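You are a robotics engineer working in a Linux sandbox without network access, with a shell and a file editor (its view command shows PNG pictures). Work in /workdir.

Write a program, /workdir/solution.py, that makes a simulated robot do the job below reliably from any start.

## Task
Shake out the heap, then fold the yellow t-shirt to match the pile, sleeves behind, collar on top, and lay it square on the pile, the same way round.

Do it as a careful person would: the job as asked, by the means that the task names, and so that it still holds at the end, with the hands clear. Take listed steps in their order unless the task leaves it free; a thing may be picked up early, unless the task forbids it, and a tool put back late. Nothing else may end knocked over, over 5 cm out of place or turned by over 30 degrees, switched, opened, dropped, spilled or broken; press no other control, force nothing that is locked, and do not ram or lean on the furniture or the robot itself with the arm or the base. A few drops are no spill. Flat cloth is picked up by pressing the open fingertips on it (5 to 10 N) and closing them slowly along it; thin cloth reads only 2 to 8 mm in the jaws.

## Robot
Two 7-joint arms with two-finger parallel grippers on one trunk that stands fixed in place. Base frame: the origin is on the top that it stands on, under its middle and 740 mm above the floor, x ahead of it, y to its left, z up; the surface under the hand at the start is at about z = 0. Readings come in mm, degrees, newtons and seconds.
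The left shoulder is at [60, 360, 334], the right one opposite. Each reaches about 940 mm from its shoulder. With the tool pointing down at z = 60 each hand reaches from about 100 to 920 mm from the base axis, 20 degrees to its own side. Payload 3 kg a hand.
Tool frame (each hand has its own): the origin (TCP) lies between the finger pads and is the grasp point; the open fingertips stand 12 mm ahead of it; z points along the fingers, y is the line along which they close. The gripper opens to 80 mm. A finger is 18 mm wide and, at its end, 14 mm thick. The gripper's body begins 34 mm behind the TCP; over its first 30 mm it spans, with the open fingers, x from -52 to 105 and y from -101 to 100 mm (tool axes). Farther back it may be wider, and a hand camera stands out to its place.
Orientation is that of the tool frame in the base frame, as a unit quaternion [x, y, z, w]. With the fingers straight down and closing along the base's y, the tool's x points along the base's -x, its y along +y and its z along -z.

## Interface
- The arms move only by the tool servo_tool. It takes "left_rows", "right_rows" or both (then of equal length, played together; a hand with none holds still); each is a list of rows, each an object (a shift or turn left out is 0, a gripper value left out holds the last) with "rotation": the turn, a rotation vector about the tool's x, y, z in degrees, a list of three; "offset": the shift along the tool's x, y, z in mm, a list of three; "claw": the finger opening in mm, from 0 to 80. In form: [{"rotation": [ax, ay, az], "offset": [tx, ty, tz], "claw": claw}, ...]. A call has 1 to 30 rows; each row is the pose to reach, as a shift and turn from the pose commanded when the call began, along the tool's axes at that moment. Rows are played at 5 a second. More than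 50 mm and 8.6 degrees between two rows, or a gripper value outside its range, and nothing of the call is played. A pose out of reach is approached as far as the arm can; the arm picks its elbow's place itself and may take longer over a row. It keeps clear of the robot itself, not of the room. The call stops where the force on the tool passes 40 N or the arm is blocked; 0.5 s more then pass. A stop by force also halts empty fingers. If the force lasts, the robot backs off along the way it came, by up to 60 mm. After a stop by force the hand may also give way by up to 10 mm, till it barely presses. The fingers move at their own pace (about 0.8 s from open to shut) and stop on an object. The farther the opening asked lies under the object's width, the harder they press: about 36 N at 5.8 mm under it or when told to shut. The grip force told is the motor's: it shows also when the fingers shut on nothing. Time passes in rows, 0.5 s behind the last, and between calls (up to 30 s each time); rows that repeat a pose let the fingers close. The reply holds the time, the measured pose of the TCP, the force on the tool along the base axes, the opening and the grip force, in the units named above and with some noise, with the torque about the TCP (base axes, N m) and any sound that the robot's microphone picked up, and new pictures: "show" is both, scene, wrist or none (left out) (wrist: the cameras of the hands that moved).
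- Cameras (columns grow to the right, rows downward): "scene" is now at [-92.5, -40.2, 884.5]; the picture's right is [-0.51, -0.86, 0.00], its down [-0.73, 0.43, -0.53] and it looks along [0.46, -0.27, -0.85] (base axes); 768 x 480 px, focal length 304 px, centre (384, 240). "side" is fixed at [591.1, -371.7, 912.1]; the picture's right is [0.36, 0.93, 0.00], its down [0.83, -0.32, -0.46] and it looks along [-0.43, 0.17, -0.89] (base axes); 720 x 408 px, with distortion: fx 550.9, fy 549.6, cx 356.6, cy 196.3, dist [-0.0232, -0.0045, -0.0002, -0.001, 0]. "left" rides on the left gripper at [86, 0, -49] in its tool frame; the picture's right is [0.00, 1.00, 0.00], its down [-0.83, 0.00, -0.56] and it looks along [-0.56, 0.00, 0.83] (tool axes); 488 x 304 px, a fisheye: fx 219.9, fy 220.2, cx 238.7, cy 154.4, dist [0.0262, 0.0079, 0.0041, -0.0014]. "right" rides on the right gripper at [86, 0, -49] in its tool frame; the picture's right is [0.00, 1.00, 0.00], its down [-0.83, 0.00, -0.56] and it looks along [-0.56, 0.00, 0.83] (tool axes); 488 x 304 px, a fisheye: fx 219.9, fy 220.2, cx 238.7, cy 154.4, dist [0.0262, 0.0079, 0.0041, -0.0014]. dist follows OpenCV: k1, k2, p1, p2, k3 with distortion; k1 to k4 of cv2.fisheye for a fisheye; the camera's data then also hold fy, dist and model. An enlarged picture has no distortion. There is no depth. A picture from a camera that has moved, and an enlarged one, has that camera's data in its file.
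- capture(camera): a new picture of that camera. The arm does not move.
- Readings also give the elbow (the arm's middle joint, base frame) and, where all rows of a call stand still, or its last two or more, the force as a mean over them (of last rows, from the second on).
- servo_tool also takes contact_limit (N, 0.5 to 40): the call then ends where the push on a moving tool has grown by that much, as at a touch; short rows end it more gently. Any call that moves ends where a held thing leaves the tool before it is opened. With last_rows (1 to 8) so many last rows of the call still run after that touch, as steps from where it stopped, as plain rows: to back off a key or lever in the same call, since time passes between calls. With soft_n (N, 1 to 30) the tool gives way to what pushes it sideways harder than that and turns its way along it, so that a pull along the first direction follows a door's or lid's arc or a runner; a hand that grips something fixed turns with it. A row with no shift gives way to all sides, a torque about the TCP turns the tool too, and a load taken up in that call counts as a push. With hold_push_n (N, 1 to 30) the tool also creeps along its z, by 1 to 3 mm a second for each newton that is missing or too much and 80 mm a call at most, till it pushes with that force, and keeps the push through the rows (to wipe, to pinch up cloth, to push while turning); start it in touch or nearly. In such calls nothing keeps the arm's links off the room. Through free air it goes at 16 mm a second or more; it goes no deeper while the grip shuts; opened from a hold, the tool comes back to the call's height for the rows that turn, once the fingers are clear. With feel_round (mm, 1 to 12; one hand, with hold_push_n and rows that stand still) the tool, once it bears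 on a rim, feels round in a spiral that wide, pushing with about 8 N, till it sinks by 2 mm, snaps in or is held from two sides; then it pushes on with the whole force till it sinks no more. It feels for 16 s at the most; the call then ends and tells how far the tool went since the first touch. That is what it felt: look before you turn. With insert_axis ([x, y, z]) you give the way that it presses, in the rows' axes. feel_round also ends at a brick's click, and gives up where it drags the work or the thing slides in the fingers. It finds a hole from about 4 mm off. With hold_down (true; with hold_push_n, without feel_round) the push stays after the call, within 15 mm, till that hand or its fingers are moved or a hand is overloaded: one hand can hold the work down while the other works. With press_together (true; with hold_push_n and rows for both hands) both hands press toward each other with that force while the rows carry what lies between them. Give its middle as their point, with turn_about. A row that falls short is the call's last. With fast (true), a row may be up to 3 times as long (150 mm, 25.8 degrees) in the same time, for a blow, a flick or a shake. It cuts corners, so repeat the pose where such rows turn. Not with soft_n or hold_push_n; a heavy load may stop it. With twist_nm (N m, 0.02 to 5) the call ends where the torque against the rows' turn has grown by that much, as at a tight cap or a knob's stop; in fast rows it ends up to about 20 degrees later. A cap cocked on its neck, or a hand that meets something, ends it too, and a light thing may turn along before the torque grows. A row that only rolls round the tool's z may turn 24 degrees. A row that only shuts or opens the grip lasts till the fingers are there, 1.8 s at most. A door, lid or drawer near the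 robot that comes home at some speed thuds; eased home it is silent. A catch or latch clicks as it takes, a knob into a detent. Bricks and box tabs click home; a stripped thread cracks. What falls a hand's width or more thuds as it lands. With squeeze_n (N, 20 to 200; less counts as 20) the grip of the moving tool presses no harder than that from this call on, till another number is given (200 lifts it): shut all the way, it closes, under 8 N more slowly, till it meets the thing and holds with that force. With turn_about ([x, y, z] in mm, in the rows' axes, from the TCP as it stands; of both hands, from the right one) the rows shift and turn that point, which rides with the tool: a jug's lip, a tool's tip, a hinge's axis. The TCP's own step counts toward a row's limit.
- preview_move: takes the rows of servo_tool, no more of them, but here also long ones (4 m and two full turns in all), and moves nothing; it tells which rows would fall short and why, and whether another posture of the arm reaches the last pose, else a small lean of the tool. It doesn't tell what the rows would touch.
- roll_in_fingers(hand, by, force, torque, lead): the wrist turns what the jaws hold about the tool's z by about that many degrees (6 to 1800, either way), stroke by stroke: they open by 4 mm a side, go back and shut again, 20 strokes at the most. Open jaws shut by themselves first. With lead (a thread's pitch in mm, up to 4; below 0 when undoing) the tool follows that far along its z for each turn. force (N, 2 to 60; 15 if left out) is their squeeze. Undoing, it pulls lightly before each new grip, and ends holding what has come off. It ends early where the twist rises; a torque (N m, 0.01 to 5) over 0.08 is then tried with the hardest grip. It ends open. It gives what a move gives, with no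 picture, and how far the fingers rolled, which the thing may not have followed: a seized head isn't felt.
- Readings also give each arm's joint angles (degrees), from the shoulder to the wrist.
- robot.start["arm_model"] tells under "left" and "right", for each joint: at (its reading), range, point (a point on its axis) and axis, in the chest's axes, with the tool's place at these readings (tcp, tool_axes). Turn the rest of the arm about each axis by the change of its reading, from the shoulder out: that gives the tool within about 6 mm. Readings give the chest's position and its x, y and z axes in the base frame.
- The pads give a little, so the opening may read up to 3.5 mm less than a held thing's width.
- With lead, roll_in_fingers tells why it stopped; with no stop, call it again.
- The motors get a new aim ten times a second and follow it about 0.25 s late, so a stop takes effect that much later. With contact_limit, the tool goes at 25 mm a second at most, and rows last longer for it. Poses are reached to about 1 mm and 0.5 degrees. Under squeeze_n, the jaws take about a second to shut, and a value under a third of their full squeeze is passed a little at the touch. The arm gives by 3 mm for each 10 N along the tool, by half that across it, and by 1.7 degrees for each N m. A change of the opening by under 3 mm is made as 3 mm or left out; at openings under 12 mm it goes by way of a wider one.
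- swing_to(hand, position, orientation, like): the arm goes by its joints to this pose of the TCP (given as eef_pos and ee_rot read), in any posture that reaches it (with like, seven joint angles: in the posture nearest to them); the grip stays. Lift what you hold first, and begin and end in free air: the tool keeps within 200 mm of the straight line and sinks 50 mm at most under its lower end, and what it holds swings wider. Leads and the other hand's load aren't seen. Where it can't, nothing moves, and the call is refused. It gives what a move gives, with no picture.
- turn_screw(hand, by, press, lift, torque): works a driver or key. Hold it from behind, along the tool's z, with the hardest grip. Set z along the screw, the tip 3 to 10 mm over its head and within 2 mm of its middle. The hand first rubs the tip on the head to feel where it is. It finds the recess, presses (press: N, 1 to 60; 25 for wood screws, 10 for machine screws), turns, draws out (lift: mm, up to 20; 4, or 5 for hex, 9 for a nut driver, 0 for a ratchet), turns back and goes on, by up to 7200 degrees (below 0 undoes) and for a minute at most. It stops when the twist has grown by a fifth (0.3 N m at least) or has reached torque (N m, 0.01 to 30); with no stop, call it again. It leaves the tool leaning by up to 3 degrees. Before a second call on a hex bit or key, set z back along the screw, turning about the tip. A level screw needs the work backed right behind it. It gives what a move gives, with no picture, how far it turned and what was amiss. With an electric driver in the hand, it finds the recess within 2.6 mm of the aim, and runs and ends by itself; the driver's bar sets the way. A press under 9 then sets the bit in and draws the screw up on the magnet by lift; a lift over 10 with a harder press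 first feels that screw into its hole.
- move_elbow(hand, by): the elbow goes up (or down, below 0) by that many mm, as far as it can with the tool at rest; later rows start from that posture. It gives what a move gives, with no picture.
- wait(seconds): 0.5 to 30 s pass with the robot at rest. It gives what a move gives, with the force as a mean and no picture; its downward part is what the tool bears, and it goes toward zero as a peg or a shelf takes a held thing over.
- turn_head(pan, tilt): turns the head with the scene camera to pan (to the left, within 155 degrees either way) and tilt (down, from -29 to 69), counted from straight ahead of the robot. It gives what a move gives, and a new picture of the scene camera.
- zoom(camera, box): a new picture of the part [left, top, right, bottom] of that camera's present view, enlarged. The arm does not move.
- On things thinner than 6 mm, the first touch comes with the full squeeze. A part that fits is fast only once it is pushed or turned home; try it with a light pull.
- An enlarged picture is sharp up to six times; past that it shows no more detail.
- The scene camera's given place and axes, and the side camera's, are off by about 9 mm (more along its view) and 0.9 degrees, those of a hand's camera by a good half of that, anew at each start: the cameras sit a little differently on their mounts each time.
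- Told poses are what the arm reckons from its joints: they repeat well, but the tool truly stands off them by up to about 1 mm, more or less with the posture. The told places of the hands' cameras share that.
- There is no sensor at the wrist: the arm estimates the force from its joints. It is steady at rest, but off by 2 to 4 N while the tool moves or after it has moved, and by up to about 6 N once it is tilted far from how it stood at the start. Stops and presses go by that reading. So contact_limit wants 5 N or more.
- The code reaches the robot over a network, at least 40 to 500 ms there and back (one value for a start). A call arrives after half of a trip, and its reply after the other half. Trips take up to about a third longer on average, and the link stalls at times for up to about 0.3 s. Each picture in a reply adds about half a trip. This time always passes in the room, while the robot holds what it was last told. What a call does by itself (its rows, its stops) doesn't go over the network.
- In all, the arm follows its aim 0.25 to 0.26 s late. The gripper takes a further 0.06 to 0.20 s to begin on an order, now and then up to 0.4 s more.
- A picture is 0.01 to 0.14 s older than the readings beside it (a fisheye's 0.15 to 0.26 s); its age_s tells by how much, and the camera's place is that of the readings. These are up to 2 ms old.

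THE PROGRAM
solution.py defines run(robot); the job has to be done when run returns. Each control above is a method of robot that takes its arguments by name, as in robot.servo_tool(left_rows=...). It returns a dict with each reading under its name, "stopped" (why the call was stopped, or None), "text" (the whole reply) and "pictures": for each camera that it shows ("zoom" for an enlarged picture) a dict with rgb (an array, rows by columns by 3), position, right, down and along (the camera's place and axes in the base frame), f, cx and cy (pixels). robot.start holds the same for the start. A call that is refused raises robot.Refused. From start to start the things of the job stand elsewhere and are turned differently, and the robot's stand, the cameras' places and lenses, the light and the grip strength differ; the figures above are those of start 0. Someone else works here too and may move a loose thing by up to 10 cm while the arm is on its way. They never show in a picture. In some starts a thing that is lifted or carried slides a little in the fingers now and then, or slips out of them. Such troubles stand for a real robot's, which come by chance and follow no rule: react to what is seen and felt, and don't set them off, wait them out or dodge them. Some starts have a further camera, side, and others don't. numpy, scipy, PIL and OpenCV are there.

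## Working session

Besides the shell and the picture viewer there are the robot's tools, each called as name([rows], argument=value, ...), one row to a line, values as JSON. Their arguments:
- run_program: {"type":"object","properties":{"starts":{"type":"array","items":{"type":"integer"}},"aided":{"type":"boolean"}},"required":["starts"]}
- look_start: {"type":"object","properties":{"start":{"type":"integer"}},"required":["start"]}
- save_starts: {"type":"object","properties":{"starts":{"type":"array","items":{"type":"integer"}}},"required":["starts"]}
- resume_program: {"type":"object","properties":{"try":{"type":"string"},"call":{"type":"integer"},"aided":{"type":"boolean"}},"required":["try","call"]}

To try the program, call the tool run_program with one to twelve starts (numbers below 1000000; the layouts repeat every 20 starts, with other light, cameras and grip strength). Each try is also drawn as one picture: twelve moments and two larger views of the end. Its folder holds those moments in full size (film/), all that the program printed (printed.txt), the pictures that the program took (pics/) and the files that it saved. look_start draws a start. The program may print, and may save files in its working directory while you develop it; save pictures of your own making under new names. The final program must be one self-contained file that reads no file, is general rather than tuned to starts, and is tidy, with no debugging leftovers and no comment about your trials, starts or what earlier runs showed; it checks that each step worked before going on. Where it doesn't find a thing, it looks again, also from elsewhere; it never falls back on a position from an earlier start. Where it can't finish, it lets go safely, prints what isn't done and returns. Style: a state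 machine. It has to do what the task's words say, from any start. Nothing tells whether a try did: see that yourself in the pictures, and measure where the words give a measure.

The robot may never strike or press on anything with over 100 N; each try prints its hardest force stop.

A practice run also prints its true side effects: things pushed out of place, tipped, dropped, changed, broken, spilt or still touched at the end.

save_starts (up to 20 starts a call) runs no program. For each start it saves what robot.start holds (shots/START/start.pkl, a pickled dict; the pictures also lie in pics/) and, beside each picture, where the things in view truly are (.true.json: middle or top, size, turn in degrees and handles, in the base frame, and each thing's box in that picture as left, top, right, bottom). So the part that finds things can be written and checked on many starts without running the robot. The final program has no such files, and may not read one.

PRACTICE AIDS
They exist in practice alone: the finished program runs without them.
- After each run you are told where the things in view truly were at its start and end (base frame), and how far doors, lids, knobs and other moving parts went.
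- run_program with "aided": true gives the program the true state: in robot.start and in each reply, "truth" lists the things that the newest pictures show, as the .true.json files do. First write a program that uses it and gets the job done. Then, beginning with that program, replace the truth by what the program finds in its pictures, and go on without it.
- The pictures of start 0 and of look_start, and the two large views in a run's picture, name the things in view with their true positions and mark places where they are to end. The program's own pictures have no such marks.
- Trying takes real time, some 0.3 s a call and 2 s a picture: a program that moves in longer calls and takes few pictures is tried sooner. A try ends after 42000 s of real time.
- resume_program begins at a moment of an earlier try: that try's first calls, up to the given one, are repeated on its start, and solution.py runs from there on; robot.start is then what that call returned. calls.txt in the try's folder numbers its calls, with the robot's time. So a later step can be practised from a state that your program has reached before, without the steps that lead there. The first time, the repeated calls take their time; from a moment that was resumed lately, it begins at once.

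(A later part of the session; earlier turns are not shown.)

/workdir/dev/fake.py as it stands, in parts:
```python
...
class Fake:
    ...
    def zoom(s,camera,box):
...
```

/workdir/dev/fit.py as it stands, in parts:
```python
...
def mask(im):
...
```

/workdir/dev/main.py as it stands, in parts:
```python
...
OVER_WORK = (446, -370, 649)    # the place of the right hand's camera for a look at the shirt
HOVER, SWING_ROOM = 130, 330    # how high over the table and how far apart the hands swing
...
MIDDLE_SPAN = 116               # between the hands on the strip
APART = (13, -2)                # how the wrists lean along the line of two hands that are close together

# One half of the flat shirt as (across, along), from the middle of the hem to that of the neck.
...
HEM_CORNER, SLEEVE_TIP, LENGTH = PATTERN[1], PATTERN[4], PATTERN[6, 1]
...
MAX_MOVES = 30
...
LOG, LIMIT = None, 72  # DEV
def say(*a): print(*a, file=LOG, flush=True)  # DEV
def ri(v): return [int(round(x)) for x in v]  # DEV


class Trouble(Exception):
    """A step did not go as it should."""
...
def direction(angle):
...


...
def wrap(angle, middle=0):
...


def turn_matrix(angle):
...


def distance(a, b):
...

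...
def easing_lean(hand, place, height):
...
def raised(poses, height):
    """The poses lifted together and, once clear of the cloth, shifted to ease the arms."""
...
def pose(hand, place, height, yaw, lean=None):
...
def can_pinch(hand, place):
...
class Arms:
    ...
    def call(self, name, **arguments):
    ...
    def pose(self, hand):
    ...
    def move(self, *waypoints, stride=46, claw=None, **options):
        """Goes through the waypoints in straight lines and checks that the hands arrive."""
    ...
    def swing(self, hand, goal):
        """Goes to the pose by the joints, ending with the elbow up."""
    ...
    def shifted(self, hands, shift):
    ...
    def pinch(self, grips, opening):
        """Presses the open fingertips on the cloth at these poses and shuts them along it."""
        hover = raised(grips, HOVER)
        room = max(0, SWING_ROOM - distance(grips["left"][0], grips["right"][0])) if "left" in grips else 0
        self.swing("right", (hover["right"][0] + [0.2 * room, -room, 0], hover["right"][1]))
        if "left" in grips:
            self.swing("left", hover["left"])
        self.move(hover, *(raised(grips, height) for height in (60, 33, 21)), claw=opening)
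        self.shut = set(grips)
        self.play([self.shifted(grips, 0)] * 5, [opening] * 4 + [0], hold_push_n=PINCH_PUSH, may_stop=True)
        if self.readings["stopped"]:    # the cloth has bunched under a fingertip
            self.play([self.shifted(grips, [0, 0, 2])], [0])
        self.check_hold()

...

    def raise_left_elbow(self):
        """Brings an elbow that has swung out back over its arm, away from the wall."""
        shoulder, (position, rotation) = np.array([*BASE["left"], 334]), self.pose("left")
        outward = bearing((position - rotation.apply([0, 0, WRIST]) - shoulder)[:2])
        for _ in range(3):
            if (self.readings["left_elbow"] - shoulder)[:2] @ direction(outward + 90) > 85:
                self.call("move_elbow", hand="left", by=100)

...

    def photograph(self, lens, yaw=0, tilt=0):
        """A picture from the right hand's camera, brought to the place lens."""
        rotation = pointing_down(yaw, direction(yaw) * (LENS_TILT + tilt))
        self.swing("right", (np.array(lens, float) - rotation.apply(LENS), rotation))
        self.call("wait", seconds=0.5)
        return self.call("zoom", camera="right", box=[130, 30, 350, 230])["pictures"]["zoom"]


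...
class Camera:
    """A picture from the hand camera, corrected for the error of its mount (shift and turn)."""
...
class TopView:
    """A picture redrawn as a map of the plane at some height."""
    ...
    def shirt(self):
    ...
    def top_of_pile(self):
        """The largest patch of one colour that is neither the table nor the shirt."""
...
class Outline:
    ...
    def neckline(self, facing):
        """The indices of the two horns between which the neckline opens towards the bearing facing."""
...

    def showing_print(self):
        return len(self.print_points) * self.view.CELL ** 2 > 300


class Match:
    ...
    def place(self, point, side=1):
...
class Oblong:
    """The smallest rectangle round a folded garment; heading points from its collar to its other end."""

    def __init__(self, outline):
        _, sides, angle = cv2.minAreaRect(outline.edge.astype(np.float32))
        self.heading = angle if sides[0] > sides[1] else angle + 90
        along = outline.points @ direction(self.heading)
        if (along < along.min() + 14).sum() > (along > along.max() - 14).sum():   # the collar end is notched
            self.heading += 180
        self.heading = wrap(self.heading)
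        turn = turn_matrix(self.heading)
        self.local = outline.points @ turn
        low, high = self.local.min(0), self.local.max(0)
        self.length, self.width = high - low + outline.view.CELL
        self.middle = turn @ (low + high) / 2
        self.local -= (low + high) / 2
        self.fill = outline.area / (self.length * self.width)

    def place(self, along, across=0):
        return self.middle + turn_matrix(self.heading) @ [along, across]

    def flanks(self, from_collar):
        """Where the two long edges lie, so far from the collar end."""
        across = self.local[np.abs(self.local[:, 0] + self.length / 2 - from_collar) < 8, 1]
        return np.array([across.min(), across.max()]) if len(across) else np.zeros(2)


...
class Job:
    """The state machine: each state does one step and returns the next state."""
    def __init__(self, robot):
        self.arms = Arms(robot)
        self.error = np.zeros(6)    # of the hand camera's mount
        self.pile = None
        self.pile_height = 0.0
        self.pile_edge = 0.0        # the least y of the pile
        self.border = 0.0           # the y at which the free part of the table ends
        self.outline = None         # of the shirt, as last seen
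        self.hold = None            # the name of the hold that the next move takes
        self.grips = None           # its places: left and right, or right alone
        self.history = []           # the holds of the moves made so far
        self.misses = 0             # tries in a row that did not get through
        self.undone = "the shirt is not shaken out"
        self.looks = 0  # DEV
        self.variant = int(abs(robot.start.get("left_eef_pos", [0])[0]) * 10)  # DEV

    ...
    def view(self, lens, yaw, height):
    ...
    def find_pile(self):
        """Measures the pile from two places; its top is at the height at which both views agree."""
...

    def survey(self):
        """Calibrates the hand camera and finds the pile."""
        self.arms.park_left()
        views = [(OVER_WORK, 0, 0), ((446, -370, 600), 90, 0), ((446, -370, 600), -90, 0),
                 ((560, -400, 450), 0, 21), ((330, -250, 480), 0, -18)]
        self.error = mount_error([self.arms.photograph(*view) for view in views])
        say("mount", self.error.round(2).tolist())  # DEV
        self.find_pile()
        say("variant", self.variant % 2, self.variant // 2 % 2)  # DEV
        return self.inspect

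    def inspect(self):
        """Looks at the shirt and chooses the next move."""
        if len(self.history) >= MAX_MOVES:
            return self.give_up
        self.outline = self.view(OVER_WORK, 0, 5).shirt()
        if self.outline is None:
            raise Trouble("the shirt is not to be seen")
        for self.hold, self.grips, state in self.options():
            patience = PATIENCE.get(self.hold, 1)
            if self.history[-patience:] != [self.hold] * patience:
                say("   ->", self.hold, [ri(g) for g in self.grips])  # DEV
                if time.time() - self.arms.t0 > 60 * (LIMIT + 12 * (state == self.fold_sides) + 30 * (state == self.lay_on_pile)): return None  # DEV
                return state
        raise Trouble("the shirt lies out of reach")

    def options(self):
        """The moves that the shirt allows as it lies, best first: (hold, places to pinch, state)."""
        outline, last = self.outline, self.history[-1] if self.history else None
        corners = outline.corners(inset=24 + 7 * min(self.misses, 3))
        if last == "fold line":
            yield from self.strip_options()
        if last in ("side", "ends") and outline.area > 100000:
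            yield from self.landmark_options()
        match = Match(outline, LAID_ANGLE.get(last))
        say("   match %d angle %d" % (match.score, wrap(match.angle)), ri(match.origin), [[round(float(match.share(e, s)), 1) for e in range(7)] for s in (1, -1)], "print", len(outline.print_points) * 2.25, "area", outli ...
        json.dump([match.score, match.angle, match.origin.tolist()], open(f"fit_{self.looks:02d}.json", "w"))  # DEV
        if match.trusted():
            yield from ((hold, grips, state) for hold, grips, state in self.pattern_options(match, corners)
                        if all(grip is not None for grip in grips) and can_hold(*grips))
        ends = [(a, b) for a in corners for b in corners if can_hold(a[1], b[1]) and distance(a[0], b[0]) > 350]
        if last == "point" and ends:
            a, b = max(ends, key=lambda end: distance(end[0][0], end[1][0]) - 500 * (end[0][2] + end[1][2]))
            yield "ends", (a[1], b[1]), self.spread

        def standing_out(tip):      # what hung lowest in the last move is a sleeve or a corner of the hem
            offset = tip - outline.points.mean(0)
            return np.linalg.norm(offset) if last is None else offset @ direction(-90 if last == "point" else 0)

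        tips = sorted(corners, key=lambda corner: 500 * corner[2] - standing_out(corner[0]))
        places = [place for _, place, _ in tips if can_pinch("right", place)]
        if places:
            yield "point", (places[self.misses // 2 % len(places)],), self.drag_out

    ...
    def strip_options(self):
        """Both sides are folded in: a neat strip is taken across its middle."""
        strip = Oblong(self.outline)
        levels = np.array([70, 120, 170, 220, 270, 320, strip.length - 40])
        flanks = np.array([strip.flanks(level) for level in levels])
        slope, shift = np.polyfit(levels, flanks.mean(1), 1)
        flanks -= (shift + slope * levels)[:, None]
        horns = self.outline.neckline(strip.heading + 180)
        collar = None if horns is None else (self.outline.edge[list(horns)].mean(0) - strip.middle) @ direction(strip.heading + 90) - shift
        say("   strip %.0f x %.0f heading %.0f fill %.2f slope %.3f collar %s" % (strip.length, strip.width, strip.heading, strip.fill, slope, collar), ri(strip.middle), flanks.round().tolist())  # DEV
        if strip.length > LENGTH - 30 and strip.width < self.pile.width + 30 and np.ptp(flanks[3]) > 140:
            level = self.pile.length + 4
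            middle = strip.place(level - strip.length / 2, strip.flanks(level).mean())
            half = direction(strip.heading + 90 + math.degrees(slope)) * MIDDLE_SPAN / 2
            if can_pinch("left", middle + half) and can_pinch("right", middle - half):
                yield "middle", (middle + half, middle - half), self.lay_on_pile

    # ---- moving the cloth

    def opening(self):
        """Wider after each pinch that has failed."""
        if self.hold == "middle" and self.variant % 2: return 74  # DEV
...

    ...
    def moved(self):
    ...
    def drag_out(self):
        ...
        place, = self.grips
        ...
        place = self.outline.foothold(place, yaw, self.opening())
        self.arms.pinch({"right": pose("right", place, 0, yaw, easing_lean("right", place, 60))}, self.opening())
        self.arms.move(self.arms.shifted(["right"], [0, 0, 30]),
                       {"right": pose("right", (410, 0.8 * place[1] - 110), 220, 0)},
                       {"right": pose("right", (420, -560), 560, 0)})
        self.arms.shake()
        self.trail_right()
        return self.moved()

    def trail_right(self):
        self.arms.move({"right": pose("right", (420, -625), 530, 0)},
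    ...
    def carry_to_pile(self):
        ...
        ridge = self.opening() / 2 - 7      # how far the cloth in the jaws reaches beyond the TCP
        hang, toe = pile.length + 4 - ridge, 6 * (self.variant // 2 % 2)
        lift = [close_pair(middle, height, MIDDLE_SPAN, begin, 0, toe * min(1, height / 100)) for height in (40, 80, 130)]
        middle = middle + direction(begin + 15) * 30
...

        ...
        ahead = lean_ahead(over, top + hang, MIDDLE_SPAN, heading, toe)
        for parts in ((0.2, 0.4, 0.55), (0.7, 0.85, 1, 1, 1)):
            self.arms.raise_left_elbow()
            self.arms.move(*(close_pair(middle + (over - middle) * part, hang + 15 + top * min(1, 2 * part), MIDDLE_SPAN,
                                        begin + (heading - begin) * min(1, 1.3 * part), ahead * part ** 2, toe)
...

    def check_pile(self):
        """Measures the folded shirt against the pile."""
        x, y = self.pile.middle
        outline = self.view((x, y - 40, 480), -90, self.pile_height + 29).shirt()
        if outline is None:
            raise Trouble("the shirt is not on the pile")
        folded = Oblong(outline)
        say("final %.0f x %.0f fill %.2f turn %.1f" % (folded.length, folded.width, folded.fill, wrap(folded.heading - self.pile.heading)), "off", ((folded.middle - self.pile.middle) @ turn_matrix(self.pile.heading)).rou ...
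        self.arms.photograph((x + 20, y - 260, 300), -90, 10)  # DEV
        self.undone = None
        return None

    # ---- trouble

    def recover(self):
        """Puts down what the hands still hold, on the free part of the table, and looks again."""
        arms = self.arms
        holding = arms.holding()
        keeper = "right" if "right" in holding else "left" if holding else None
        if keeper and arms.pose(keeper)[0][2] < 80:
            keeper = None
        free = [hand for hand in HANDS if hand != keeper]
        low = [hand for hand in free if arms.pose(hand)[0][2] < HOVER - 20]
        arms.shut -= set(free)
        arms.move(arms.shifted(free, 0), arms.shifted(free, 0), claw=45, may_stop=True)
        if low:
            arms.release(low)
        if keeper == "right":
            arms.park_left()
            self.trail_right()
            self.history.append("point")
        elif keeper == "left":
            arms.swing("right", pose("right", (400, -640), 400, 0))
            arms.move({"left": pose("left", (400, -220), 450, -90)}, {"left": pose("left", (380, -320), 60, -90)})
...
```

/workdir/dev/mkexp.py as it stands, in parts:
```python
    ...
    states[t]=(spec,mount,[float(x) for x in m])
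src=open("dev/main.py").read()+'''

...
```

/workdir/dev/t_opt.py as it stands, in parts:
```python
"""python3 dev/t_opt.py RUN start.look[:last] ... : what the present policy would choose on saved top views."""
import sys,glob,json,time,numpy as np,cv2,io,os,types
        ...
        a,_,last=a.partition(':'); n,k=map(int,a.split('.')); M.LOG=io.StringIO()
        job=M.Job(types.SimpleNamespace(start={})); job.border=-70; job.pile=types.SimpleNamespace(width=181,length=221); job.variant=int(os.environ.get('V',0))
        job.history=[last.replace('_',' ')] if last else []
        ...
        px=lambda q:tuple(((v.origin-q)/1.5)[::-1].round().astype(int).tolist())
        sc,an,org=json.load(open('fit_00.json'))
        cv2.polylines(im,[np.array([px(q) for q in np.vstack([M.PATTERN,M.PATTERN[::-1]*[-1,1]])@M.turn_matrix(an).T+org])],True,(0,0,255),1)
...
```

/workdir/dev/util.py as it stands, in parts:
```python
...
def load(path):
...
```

```bash
cd /workdir; grep -hE "^(RESULT|RESET|ELBOW)" runs/019_*/log.txt | cut -c1-170; grep -c move_elbow runs/019_*/log.txt; sed -n 1,19p runs/019_start0/log.txt | cut -c1-200; grep -B5 -A3 -m1 TROUBLE runs/019_start1/log.txt | cut -c1-200
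```

```text
RESULT (366, 169, 20) (13, -2) toe 0 least 116 elbows [480, -44, 0] 20 OK
ELBOW after [146, 450, 636]
RESULT (432, 44, 13) (13, -2) toe 0 least 116 elbows [427, 25, -8] 20 OK
RESULT (409, 111, 9) (13, -2) toe 0 least 116 elbows [440, 6, -1] 17 OK
RESULT (370, 58, -30) (13, -2) toe 6 least 116 elbows [385, 22, -54] 11 OK
RESULT (366, 169, 20) (13, -2) toe 6 least 116 elbows [460, -61, -8] 12 OK
RESULT (444, 94, -3) (13, -2) toe 0 least 116 elbows [434, 33, 4] 18 OK
RESET stopped (left hand): the arm was blocked; the commanded pose is now the measured one
RESULT (366, 169, 20) (13, -2) toe 6 least 116 elbows [462, -61, -9] 12 OK
RESULT (370, 58, -30) (13, -2) toe 6 least 116 elbows [388, 26, -52] 11 OK
RESULT (393, 162, 1) (13, -2) toe 0 least 116 elbows [440, 3, 0] 18 OK
RESULT (393, 162, 1) (13, -2) toe 6 least 116 elbows [414, 7, -8] 11 OK
RESULT (366, 169, 20) (13, -2) toe 0 least 116 elbows [521, 98, 4] 4 TROUBLE elbow
ELBOW after [47, 466, 643]
RESULT (370, 58, -30) (13, -2) toe 0 least 116 elbows [389, 27, -42] 11 OK
RESULT (373, 139, 22) (13, -2) toe 6 least 116 elbows [455, -43, -13] 11 OK
RESULT (444, 58, -11) (13, -2) toe 0 least 116 elbows [426, 56, -7] 19 OK
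RESET stopped (left hand): the arm was blocked (forearm on something outside); the commanded pose is now t
RESULT (366, 169, 20) (13, -2) toe 6 least 116 elbows [462, -65, -8] 12 OK
RESULT (393, 162, 1) (13, -2) toe 6 least 116 elbows [413, 8, -8] 11 OK
RESULT (417, 143, 19) (13, -2) toe 6 least 116 elbows [424, 0, -13] 11 OK
RESULT (383, 138, 24) (13, -2) toe 6 least 116 elbows [453, -29, -7] 12 OK
RESULT (366, 169, 20) (13, -2) toe 0 least 116 elbows [519, 80, -1] 4 TROUBLE elbow
ELBOW after [24, 454, 645]
RESULT (370, 58, -30) (13, -2) toe 0 least 116 elbows [385, 22, -43] 14 OK
RESULT (383, 138, 24) (13, -2) toe 0 least 116 elbows [474, -33, 5] 17 OK
RESULT (417, 143, 19) (13, -2) toe 0 least 116 elbows [512, 70, -1] 4 TROUBLE elbow
ELBOW after [26, 439, 649]
RESULT (366, 169, 20) (13, -2) toe 6 least 116 elbows [464, -66, -11] 11 OK
RESULT (444, 58, -11) (13, -2) toe 0 least 116 elbows [425, 56, -10] 19 OK
RESET stopped (left hand): the arm was blocked (forearm on something outside); the commanded pose is now t
RESULT (366, 169, 20) (13, -2) toe 0 least 116 elbows [478, -44, 5] 17 OK
ELBOW after [142, 459, 634]
RESULT (393, 162, 1) (13, -2) toe 6 least 116 elbows [415, 3, -13] 11 OK
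RESULT (369, 38, -14) (13, -2) toe 0 least 116 elbows [418, 14, -53] 20 OK
RESET stopped (left hand): the arm was blocked; the commanded pose is now the measured one
runs/019_start0/log.txt:25
runs/019_start1/log.txt:8
runs/019_start2/log.txt:8
runs/019_start3/log.txt:10
runs/019_start4/log.txt:2
runs/019_start5/log.txt:13
runs/019_start6/log.txt:8
runs/019_start7/log.txt:16
   swing_to l[450,381,300] q[-32,-29,28,149,16,58,-16] el[6,281,646] r[376,-456,289] q[-22,-37,5,160,3,57,-20] el[-55,-307,635]
   swing_to l[450,380,300] q[-32,-29,28,149,16,58,-15] el[6,281,646] r[427,-519,135] q[-21,-2,-3,157,4,24,-56] el[124,-388,653]
   swing_to l[488,-262,135] q[51,52,3,68,12,62,-104] el[246,125,463] r[427,-518,135] q[-21,-2,-3,157,4,24,-56] el[124,-388,653]
   servo_tool l[490,-262,135] q[50,52,3,68,12,62,-104] el[247,126,463] r[386,-318,135] q[-4,-13,14,170,10,22,-29] el[66,-340,660]
   servo_tool l[488,-262,135] q[51,52,3,67,12,63,-104] el[247,124,461] r[388,-318,135] q[-4,-13,14,170,11,22,-29] el[68,-341,660]
   servo_tool l[510,-241,216] q[48,46,4,66,11,71,-104] el[247,145,493] r[408,-298,216] q[-5,-25,16,163,12,40,-28] el[0,-332,654]
   servo_tool l[341,3,267] q[46,-10,0,141,24,52,-61] el[77,342,660] r[335,-112,269] q[21,-22,16,149,18,63,-61] el[11,-355,657]
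   servo_tool l[218,178,269] q[36,-40,-17,168,31,78,-54] el[-44,464,626] r[258,68,269] q[31,14,24,113,21,92,-59] el[170,-253,622]
   servo_tool l[246,188,237] q[36,-30,-21,166,30,74,-61] el[2,438,646] r[286,78,237] q[31,21,23,108,19,91,-59] el[202,-235,601]
   servo_tool l[293,204,228] q[34,-26,-21,162,26,68,-63] el[18,424,652] r[334,96,228] q[32,24,22,103,13,86,-59] el[212,-229,592]
   servo_tool l[337,220,210] q[35,-22,-23,160,22,59,-66] el[40,413,656] r[376,110,209] q[33,27,20,101,9,78,-60] el[222,-221,582]
   servo_tool l[372,232,184] q[66,-19,-58,156,14,54,-64] el[99,445,647] r[412,124,185] q[33,35,19,92,6,80,-60] el[248,-204,550]
   move_elbow l[372,232,184] q[66,-19,-58,156,14,54,-64] el[99,445,647] r[412,124,185] q[33,35,19,92,6,80,-60] el[248,-204,550]
   move_elbow l[372,232,184] q[66,-19,-58,156,14,54,-64] el[99,445,647] r[412,124,185] q[33,35,19,92,6,80,-60] el[248,-204,550]
   move_elbow l[372,232,184] q[66,-19,-58,156,14,54,-64] el[99,445,647] r[412,124,185] q[33,35,19,92,6,80,-60] el[248,-204,550]
   servo_tool l[399,243,153] q[91,-19,-85,152,9,50,-64] el[144,456,635] r[439,134,153] q[34,42,18,84,5,81,-61] el[268,-188,518]
   move_elbow l[399,243,153] q[91,-19,-85,152,9,50,-64] el[144,456,635] r[439,134,152] q[34,42,18,85,5,81,-61] el[269,-188,518]
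   move_elbow l[399,243,153] q[91,-19,-85,152,9,50,-64] el[144,456,635] r[439,134,152] q[34,42,18,85,5,81,-61] el[269,-188,518]
   move_elbow l[399,243,153] q[91,-19,-85,152,9,50,-64] el[144,456,635] r[439,134,152] q[34,42,18,85,5,81,-61] el[269,-188,518]
```

```bash
cd /workdir; python3 - <<'EOF'
import re,glob,collections,numpy as np
for f in sorted(glob.glob('runs/019_*/log.txt')):
    cur=[]
    for l in open(f):
        m=re.match(r'   (\w+) l(\[.*?\]) q(\[.*?\]) el(\[.*?\]) r(\[.*?\]) q(\[.*?\]) el(\[.*?\])',l)
        if m: cur.append((m[1],*[eval(x) for x in m.groups()[1:]]))
        if l.startswith('RESULT'):
            i=max(k for k,c in enumerate(cur) if c[0]=='swing_to')
            print(l[7:22],re.search('toe .',l)[0],' '.join('%d/%d'%(c[2][1],c[2][2]) for c in cur[i+3:] if c[0]=='servo_tool')); cur=[]
EOF
grep -B3 "^RESET" runs/019_*/log.txt | cut -c1-210
```

```text
(366, 169, 20)  toe 0 46/4 -10/0 -40/-17 -30/-21 -26/-21 -22/-23 -19/-58 -19/-85 -22/-107 -28/-117 -18/-87
(432, 44, 13) ( toe 0 46/7 0/12 -21/4 -14/-10 -10/-42 -15/-90 -22/-108 -28/-118 -33/-126 -39/-128 -29/-118
(409, 111, 9) ( toe 0 46/4 -5/0 -29/-12 -25/-12 -16/-19 -12/-60 -16/-97 -25/-113 -28/-125 -34/-129 -22/-120
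(370, 58, -30)  toe 6 48/6 -2/5 -23/-2 -14/-2 -5/-2 4/-2 12/-1 20/-1 26/-2 30/-2 23/-1
(366, 169, 20)  toe 6 48/6 -12/4 -42/-16 -32/-19 -24/-22 -22/-20 -12/-22 -3/-24 -18/-107 -22/-120 7/-106
(444, 94, -3) ( toe 0 46/7 -1/4 -22/-8 -13/-10 -7/-49 -16/-103 -27/-114 -30/-128 -36/-131 -40/-133 -37/-120
(366, 169, 20)  toe 6 48/6 -12/4 -43/-16 -32/-19 -23/-22 -23/-20 -12/-23 -3/-25 -17/-107 -22/-120 9/-105
(370, 58, -30)  toe 6 48/7 -1/3 -22/-4 -14/-4 -4/-4 4/-4 12/-3 20/-3 26/-5 30/-4 22/-4
(393, 162, 1) ( toe 0 46/7 -8/4 -27/-11 -27/-10 -18/-11 -8/-12 -18/-92 -22/-113 -27/-125 -30/-131 -19/-123
(393, 162, 1) ( toe 6 48/6 -8/3 -27/-16 -25/-15 -19/-16 -9/-17 0/-17 9/-17 15/-16 20/-15 10/-16
(366, 169, 20)  toe 0 46/7 25/114 39/135
(370, 58, -30)  toe 0 46/7 -2/5 -22/-4 -14/-4 -4/-4 4/8 14/29 23/34 31/38 36/39 28/43
(373, 139, 22)  toe 6 48/7 -10/5 -39/-12 -30/-15 -24/-16 -21/-16 -11/-19 -3/-62 -18/-110 -25/-120 -15/-84
(444, 58, -11)  toe 0 46/4 1/0 -17/-7 -8/-8 -14/-89 -23/-110 -26/-126 -34/-130 -40/-132 -46/-132 -47/-116
(366, 169, 20)  toe 6 47/6 -11/4 -43/-15 -32/-19 -23/-22 -23/-20 -12/-23 -3/-24 -17/-107 -22/-120 7/-107
(393, 162, 1) ( toe 6 48/7 -8/1 -27/-16 -25/-15 -19/-15 -9/-17 1/-17 8/-17 15/-16 20/-15 10/-16
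(417, 143, 19)  toe 6 47/7 -7/1 -29/-14 -25/-13 -21/-14 -12/-17 -2/-18 6/1 14/23 20/26 7/26
(383, 138, 24)  toe 6 48/7 -8/4 -37/-13 -28/-17 -24/-17 -20/-18 -10/-21 -16/-85 -20/-108 -24/-120 -12/-83
(366, 169, 20)  toe 0 46/9 28/113 39/139
(370, 58, -30)  toe 0 46/7 -2/6 -23/-1 -14/-1 -5/-1 4/-1 14/27 23/34 32/39 38/40 30/44
(383, 138, 24)  toe 0 47/6 -7/18 -33/0 -24/-14 -25/-12 -20/-32 -18/-62 -20/-89 -24/-108 -29/-117 -19/-88
(417, 143, 19)  toe 0 46/7 20/108 37/136
(366, 169, 20)  toe 6 48/6 -12/4 -44/-16 -33/-19 -25/-21 -23/-20 -12/-23 -2/-25 -17/-108 -24/-119 8/-100
(444, 58, -11)  toe 0 46/4 1/1 -17/-7 -9/-8 -16/-89 -24/-109 -27/-125 -35/-129 -41/-132 -47/-131 -48/-116
(366, 169, 20)  toe 0 47/7 -10/4 -39/-15 -29/-18 -25/-18 -22/-26 -17/-54 -21/-85 -22/-106 -27/-116 -19/-85
(393, 162, 1) ( toe 6 47/7 -8/3 -28/-16 -25/-15 -19/-16 -9/-17 1/-18 9/-17 16/-16 21/-15 11/-16
(369, 38, -14)  toe 0 46/7 -2/5 -26/-3 -17/-4 -8/-5 -20/-91 -22/-113 -31/-120 -34/-129 -42/-127 -40/-113
runs/019_start1/log.txt-   servo_tool l[544,146,191] q[144,-37,-120,110,-9,73,-60] el[284,434,560] r[420,-200,299] q[6,-8,11,130,14,86,-74] el[96,-340,658]
runs/019_start1/log.txt-   swing_to l[544,146,191] q[144,-37,-120,110,-9,73,-60] el[284,434,560] r[419,-450,300] q[-38,-32,24,152,15,58,-26] el[0,-270,642]
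runs/019_start1/log.txt-   swing_to l[550,199,307] q[110,-35,-92,119,-5,70,-50] el[200,503,592] r[420,-450,300] q[-38,-32,24,152,14,58,-26] el[0,-271,642]
runs/019_start1/log.txt:RESET stopped (left hand): the arm was blocked; the commanded pose is now the measured one
--
runs/019_start3/log.txt-   servo_tool l[550,96,191] q[150,-48,-116,102,-19,80,-57] el[320,426,521] r[420,-200,300] q[7,-9,9,132,16,84,-68] el[91,-344,659]
runs/019_start3/log.txt-   swing_to l[550,96,191] q[150,-48,-116,102,-19,80,-57] el[320,426,521] r[419,-450,300] q[-38,-32,23,152,14,58,-26] el[0,-271,642]
runs/019_start3/log.txt-   swing_to l[567,165,327] q[119,-43,-92,110,-13,75,-49] el[239,510,563] r[420,-450,300] q[-38,-32,23,152,14,58,-26] el[0,-271,643]
runs/019_start3/log.txt:RESET stopped (left hand): the arm was blocked (forearm on something outside); the commanded pose is now t
--
runs/019_start6/log.txt-   servo_tool l[556,96,191] q[150,-48,-116,100,-19,80,-57] el[323,425,516] r[420,-200,302] q[7,-9,9,132,16,84,-69] el[89,-343,659]
runs/019_start6/log.txt-   swing_to l[556,96,191] q[150,-48,-116,100,-19,80,-57] el[323,425,516] r[420,-450,300] q[-38,-32,23,152,14,58,-26] el[0,-271,643]
runs/019_start6/log.txt-   swing_to l[572,165,327] q[120,-41,-94,110,-11,75,-51] el[238,500,569] r[420,-450,300] q[-38,-32,24,152,14,58,-26] el[1,-271,643]
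runs/019_start6/log.txt:RESET stopped (left hand): the arm was blocked (forearm on something outside); the commanded pose is now t
--
runs/019_start7/log.txt-   servo_tool l[482,70,191] q[148,-40,-113,114,-14,73,-57] el[294,418,554] r[420,-200,300] q[11,-9,5,132,17,83,-66] el[89,-347,659]
runs/019_start7/log.txt-   swing_to l[482,70,191] q[148,-40,-113,114,-14,73,-57] el[294,418,554] r[420,-450,300] q[-38,-32,24,152,14,58,-26] el[0,-271,643]
runs/019_start7/log.txt-   swing_to l[508,150,342] q[104,-33,-78,124,-4,68,-48] el[176,497,607] r[420,-450,299] q[-38,-32,24,152,14,58,-26] el[1,-271,643]
runs/019_start7/log.txt:RESET stopped (left hand): the arm was blocked; the commanded pose is now the measured one
```

```bash
cd /workdir; python3 - <<'EOF'
s=open('dev/main.py').read()
def rep(a,b,n=1):
    global s
    assert s.count(a)==n,(s.count(a),a)
    s=s.replace(a,b)
def between(a,b,new):
    global s
    i=s.index(a); j=s.index(b,i); s=s[:i]+new+s[j:]
between('    def raise_left_elbow(self):','    def photograph(','''    def left_swivel(self):
        """How far the left upper arm is twisted, which takes its elbow out towards the wall."""
        return abs(self.readings["left_joint angles"][2])

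    def park_left(self):
        """Takes the left hand out of the way, to where its upper arm stands upright and can untwist."""
        parked = pose("left", (590, 300), 300, -90)
        if self.left_swivel() > 60:
            self.move({"left": parked})
            self.call("move_elbow", hand="left", by=150)
        if self.left_swivel() > 60 or distance(self.pose("left")[0], parked[0]) > 12:
            self.swing("left", parked)

''')
rep('''        for parts in ((0.2, 0.4, 0.55), (0.7, 0.85, 1, 1, 1)):
            self.arms.raise_left_elbow()
''','''        if self.arms.left_swivel() > 25:
            self.arms.call("move_elbow", hand="left", by=100)
        for parts in ((0.2, 0.4), (0.55,), (0.7,), (0.85,), (1, 1, 1)):
''')
rep('''            self.arms.raise_left_elbow()
''','')
rep('''6 * (self.variant // 2 % 2)
''','''TOE
''')
rep('''APART = (13, -2)''','''TOE = 6
APART = (13, -2)''')
rep('''        say("variant", self.variant % 2, self.variant // 2 % 2)  # DEV
''','''        global APART, MIDDLE_SPAN, TOE  # DEV
        if self.variant // 2 % 2: APART, MIDDLE_SPAN, TOE = (14, -3), 132, 3  # DEV
        say("variant", self.variant % 2, self.variant // 2 % 2)  # DEV
''')
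# pinch on a raised surface
rep('''        hover = raised(grips, HOVER)
''','''        hover = raised(grips, HOVER)
''')
rep('''        self.arms.pinch({"right": pose("right", place, 0, yaw, easing_lean("right", place, 60))}, self.opening())
        self.arms.move(self.arms.shifted(["right"], [0, 0, 30]),
                       {"right": pose("right", (410, 0.8 * place[1] - 110), 220, 0)},
                       {"right": pose("right", (420, -560), 560, 0)})
''','''        floor = self.pile_height + 30 if self.pile.covers(place, 45) else 0
        self.arms.pinch({"right": pose("right", place, floor, yaw, easing_lean("right", place, 60))}, self.opening())
        self.arms.move(self.arms.shifted(["right"], [0, 0, 30 + 3 * floor]),
                       {"right": pose("right", (410, 0.8 * place[1] - 110), 220 + 3 * floor, 0)},
                       {"right": pose("right", (420, -560), 560, 0)})
''')
rep('''    def flanks(self, from_collar):
''','''    def covers(self, places, margin):
        local = (places - self.middle) @ turn_matrix(self.heading)
        return (np.abs(local) < np.array([self.length, self.width]) / 2 + margin).all(-1)

    def flanks(self, from_collar):
''')
rep('''    def showing_print(self):
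''','''    def cut_off(self):
        """Whether the patch reaches the side of the picture."""
        unseen = ~self.view.rgb.any(2)
        unseen[:, [0, -1]] = True
        return (unseen & (cv2.dilate(self.mask.astype(np.uint8), np.ones((7, 7))) > 0)).any()

    def showing_print(self):
''')
rep('''        self.outline = self.view(OVER_WORK, 0, 5).shirt()
        if self.outline is None:
            raise Trouble("the shirt is not to be seen")
''','''        self.outline = self.find_shirt()
''')
rep('''    def survey(self):
''','''    def find_shirt(self):
        """Looks over the free part of the table and, if the shirt is not all there, farther to the left."""
        parts = []
        for lens, yaw in ((OVER_WORK, 0), ((410, -20, 620), -90), ((410, 200, 520), -90)):
            outline = self.view(lens, yaw, 5).shirt()
            if outline is not None and not (outline.cut_off() and outline.points[:, 1].mean() > lens[1]):
                return outline
            parts += [outline] if outline else []
        if not parts:
            raise Trouble("the shirt is not to be seen")
        return max(parts, key=lambda part: part.area)

    def survey(self):
''')
rep('''        if last == "fold line":
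            yield from self.strip_options()
''','''        on_pile = outline.points[self.pile.covers(outline.points, -35)]
        if len(on_pile) > 1000:
            yield "point", (min(on_pile, key=lambda place: distance(place, self.pile.place(-70, -60))),), self.drag_out
        if last == "fold line":
            yield from self.strip_options()
''')
rep("(LIMIT + 12 * (state == self.fold_sides) + 30 * (state == self.lay_on_pile))","(LIMIT + 12 * (state == self.fold_sides) + 30 * (state == self.lay_on_pile) + 15 * (self.history[-1:] == ['middle']))")
rep('''        self.misses = 0
        return self.check_pile
''','''        self.moved()
        return self.check_pile
''')
between('    def check_pile(self):','    # ---- trouble','''    def check_pile(self):
        """Measures the folded shirt against the pile; one that is not neat is folded anew."""
        x, y = self.pile.middle
        flaw = self.flaw(self.view((x, y - 40, 480), -90, self.pile_height + 29))
        self.arms.photograph((x + 20, y - 260, 300), -90, 10)  # DEV
        say("flaw", flaw)  # DEV
        self.undone = flaw and f"the folded shirt {flaw}"
        return self.inspect if flaw and len(self.history) < MAX_MOVES - 8 else None

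    def flaw(self, view):
        """What is wrong with the shirt on the pile, or None."""
        outline, pile = view.shirt(), self.pile
        if outline is None or view.top_of_pile() is not None:
            return "does not cover the pile"
        edge = (outline.edge - pile.middle) @ turn_matrix(pile.heading)
        normals = outline.normals @ turn_matrix(pile.heading)
        ways = np.array([[-1, 0], [1, 0], [0, -1], [0, 1]])
        beyond = edge @ ways.T - np.abs(ways) @ [pile.length + 8, pile.width + 8] / 2
        outermost = beyond.max(0)
        usual = np.array([np.median(side[facing > 0.7]) for side, facing in zip(beyond.T, (normals @ ways.T).T)])
        horns = outline.neckline(pile.heading + 180)
        say("final outermost", ri(outermost), "usual", ri(usual), "fill %.2f" % (outline.area / np.ptp(edge, axis=0).prod()), "collar", horns and ri(edge[list(horns)].mean(0)))  # DEV
        if np.abs(outermost).max() > 20 or np.abs(usual).max() > 20:
            return "is not square on the pile"
        if np.abs(outermost.reshape(2, 2).sum(1)).max() > 21:
            return "is not of the pile's size"
        if (outermost - usual)[1:].max() > 13:
            return "has a part that sticks out"
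        if horns is None or abs(edge[list(horns), 1].mean()) > 20 or not outline.showing_print():
            return "does not show its collar in the middle on top"
        return None

''')
open('dev/main.py','w').write(s)
EOF
cat > dev/t_fin.py <<'EOF'
"""python3 dev/t_fin.py RUN... : the pile's estimate against the truth, and the final check on saved pictures."""
import sys,glob,json,re,numpy as np,io,types
sys.path.insert(0,'/workdir/dev')
import main as M
from util import load
M.LOG=sys.stdout
for run in sys.argv[1:]:
  for d in sorted(glob.glob(f'/workdir/runs/{run}_start*')):
    log=open(d+'/log.txt').read(); err=np.array(eval(re.search(r"^mount (.*)$",log,re.M)[1]))
    pics=[load(p) for p in sorted(glob.glob(d+'/pics/*zoom.png'))]
    job=M.Job(types.SimpleNamespace(start={})); job.error=err; it=iter(pics[5:8]); job.arms.park_left=lambda:None; job.arms.photograph=lambda *a:next(it)
    M.LOG=io.StringIO(); job.find_pile(); M.LOG=sys.stdout
    t=eval(re.search(r"^pile .*? (\[\{.*)$",log,re.M)[1])[0]; p=job.pile
    print(d[14:],'off',((p.middle-t['centre'][:2])@M.turn_matrix(p.heading)).round(1),'turn %.1f size %.0f %.0f'%(p.heading+90-t['yaw'],p.length,p.width))
    for k,pic in enumerate(pics):
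        if k>8 and abs(pic['position'][2]-480)<8 and abs(pic['position'][0]-p.middle[0])<25:
            print('    ',job.flaw(M.TopView(M.Camera(pic,err),job.pile_height+29)))
EOF
python3 dev/t_fin.py 017
```

```text
017_start10 off [ 1.1 -0.3] turn 0.9 size 221 183
final outermost [-8, 2, 4, 25] usual [-15, -2, -4, 16] fill 0.87 collar [-106, 6]
     is not square on the pile
017_start11 off [3.1 0.9] turn -0.5 size 221 183
final outermost [-11, 3, 32, 20] usual [-26, -1, 15, 7] fill 0.82 collar None
     is not square on the pile
017_start12 off [0.8 0.1] turn -0.2 size 220 183
017_start13 off [ 1.9 -0.8] turn 1.0 size 221 183
017_start15 off [-0.9 -1.7] turn 2.9 size 222 182
final outermost [-10, 7, -9, 21] usual [-21, 5, -14, 12] fill 0.86 collar [-101, 20]
     is not square on the pile
017_start17 off [-1.2  0.7] turn 2.0 size 222 182
final outermost [4, -2, 21, 22] usual [-2, -6, 1, 17] fill 0.85 collar None
     is not square on the pile
017_start18 off [1.2 1.2] turn 2.4 size 222 181
017_start19 off [1.8 0.1] turn 2.2 size 221 183
final outermost [4, 3, 37, 31] usual [-12, -2, 11, 17] fill 0.77 collar [-108, 37]
     is not square on the pile
017_start21 off [-1.1 -0.3] turn 2.4 size 220 182
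017_start22 off [ 1.7 -0.7] turn 1.4 size 221 183
017_start24 off [0.  0.9] turn 1.8 size 222 182
017_start36 off [ 2.4 -0.6] turn -1.0 size 220 183
```

```bash
cd /workdir; python3 - <<'EOF'
s=open('dev/main.py').read()
def rep(a,b,n=1):
    global s
    assert s.count(a)==n,(s.count(a),a)
    s=s.replace(a,b)
def between(a,b,new):
    global s
    i=s.index(a); j=s.index(b,i); s=s[:i]+new+s[j:]
rep('''        self.heading = wrap(self.heading)
        turn = turn_matrix(self.heading)
''','''        edge, normals = outline.edge @ turn_matrix(self.heading), outline.normals @ turn_matrix(self.heading)
        slopes = [np.polyfit(*edge[normals[:, 1] * side > 0.95].T, 1)[0] for side in (1, -1)]
        self.heading = wrap(self.heading + math.degrees(np.mean(slopes)))
        turn = turn_matrix(self.heading)
''')
rep('"""The smallest rectangle round a folded garment;','"""The rectangle round a folded garment;')
between('        levels = np.array([70,','    # ---- moving the cloth','''        flanks = np.array([strip.flanks(level) for level in np.linspace(70, strip.length - 35, 7)])
        widths, horns = np.ptp(flanks, axis=1), self.outline.neckline(strip.heading + 180)
        collar = None if horns is None else (self.outline.edge[list(horns)].mean(0) - strip.middle) @ direction(strip.heading + 90)
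        say("   strip %.0f x %.0f heading %.0f fill %.2f collar %s" % (strip.length, strip.width, strip.heading, strip.fill, collar), ri(strip.middle), flanks.round().tolist())  # DEV
        if strip.length > LENGTH - 15 and widths.min() > 135 and strip.width < self.pile.width + 20:
            level = self.pile.length + 4
            middle = strip.place(level - strip.length / 2, strip.flanks(level).mean())
            half = direction(strip.heading + 90) * MIDDLE_SPAN / 2
            if can_pinch("left", middle + half) and can_pinch("right", middle - half):
                yield "middle", (middle + half, middle - half), self.lay_on_pile

''')
open('dev/main.py','w').write(s)
t=open('dev/t_opt.py').read()
t=t.replace("job.pile=types.SimpleNamespace(width=181,length=221)","job.pile=M.Oblong.__new__(M.Oblong); job.pile.__dict__.update(width=181,length=221,middle=np.array([420.,100]),heading=0)").replace("sc,an,org=json.load(open('fit_00.json'))","sc,an,org=json.load(open('fit_00.json')) if os.path.exists('fit_00.json') else (0,0,[0,0])").replace("M.LOG=io.StringIO()\n","M.LOG=io.StringIO(); os.system('rm -f fit_00.json')\n")
open('dev/t_opt.py','w').write(t)
EOF
python3 dev/t_fin.py 017 | grep off; python3 dev/t_opt.py 017 12.3:ends 15.4:diagonal 17.3:ends 22.4:diagonal 13.3:ends 12.5:ends 21.4:ends 21.6:ends 22.6:ends 18.2:point 18.3:point 21.2:point 13.2:point 19.5:side 10.4:side 11.4:side 15.7:side 17.7:side 24.4:side 36.4:side 19.6:side 10.5:fold_line 24.5:fold_line 36.6:point; python3 dev/t_move.py 2>&1 | grep -vE "sim|^lay|^\(" | cut -c1-130 | sort | uniq -c | sort -rn | head -30
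```

```text
017_start10 off [ 1.  -0.1] turn 1.1 size 221 183
017_start11 off [3.2 1.2] turn -0.2 size 221 183
017_start12 off [0.5 0.9] turn 0.8 size 221 183
017_start13 off [ 1.7 -0.3] turn 1.6 size 222 183
017_start15 off [-0.7 -2.2] turn 2.3 size 222 182
017_start17 off [-0.9 -0.1] turn 1.1 size 221 182
017_start18 off [1.3 0.9] turn 2.1 size 221 182
017_start19 off [1.7 0.3] turn 2.4 size 221 183
017_start21 off [-1.1  0.1] turn 2.8 size 221 181
017_start22 off [ 1.6 -0.5] turn 1.6 size 222 183
017_start24 off [0.2 0.5] turn 1.4 size 222 182
017_start36 off [2.2 0.1] turn -0.3 size 221 183
      8    LIMIT right [ 387. -313.  176.] [  8. -23.   0. 172.   5.  26. -25.]
      8    LIMIT right [ 380. -320.   80.] [ 13.   1.   0. 171.  27.   3. -42.]
      8    IK? right [ 384. -316.  153.] [ 0.09  0.05 -0.99] [ 13.   1.   0. 171.  27.   3. -42.]
      8    IK? right [ 380. -320.  130.] [ 0.09  0.05 -0.99] [ 13.   1.   0. 171.  27.   3. -42.]
      8    IK? right [ 380. -320.  105.] [ 0.09  0.05 -1.  ] [ 13.   1.   0. 171.  27.   3. -42.]
      3    ELBOW left [191. 176. 318.] [-134.  420.  590.]
      1 turn_over ((520, -200), (520, -570))
      1 survey
      1 spread ((540, -200), (290, -590))
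      1 spread ((430, -170), (420, -590))
      1 spread ((230, -130), (560, -520))
      1 spread ((230, -130), (290, -590))
      1 fold_sides ((400, -160), (470, -510))
      1 drag_out ((560, -620),)
      1 drag_out ((400, -300),)
      1 drag_out ((290, -400),)
      1 drag_out ((240, -140),)
      1 [357.73310469  22.66990998] -13.800300100641607 -56.98092919194535 -70.0 22.5
      1    LIMIT right [ 281. -589.  109.] [ -46.   -8.    0.  170.    0.   18. -146.]
      1    LIMIT right [ 275. -583.   84.] [ -46.   -2.    0.  171.    0.   11. -146.]
      1    LIMIT right [ 271. -579.   59.] [ -46.    4.    0.  171.   -0.    5. -146.]
      1    LIMIT right [ 240. -140.   60.] [ 51.   2.   0. 170.  -0.  16.  -0.]
      1    ELBOW left [208. 182. 302.] [-111.  407.  609.]
      1    ELBOW left [203. 157. 318.] [-119.  437.  596.]
```

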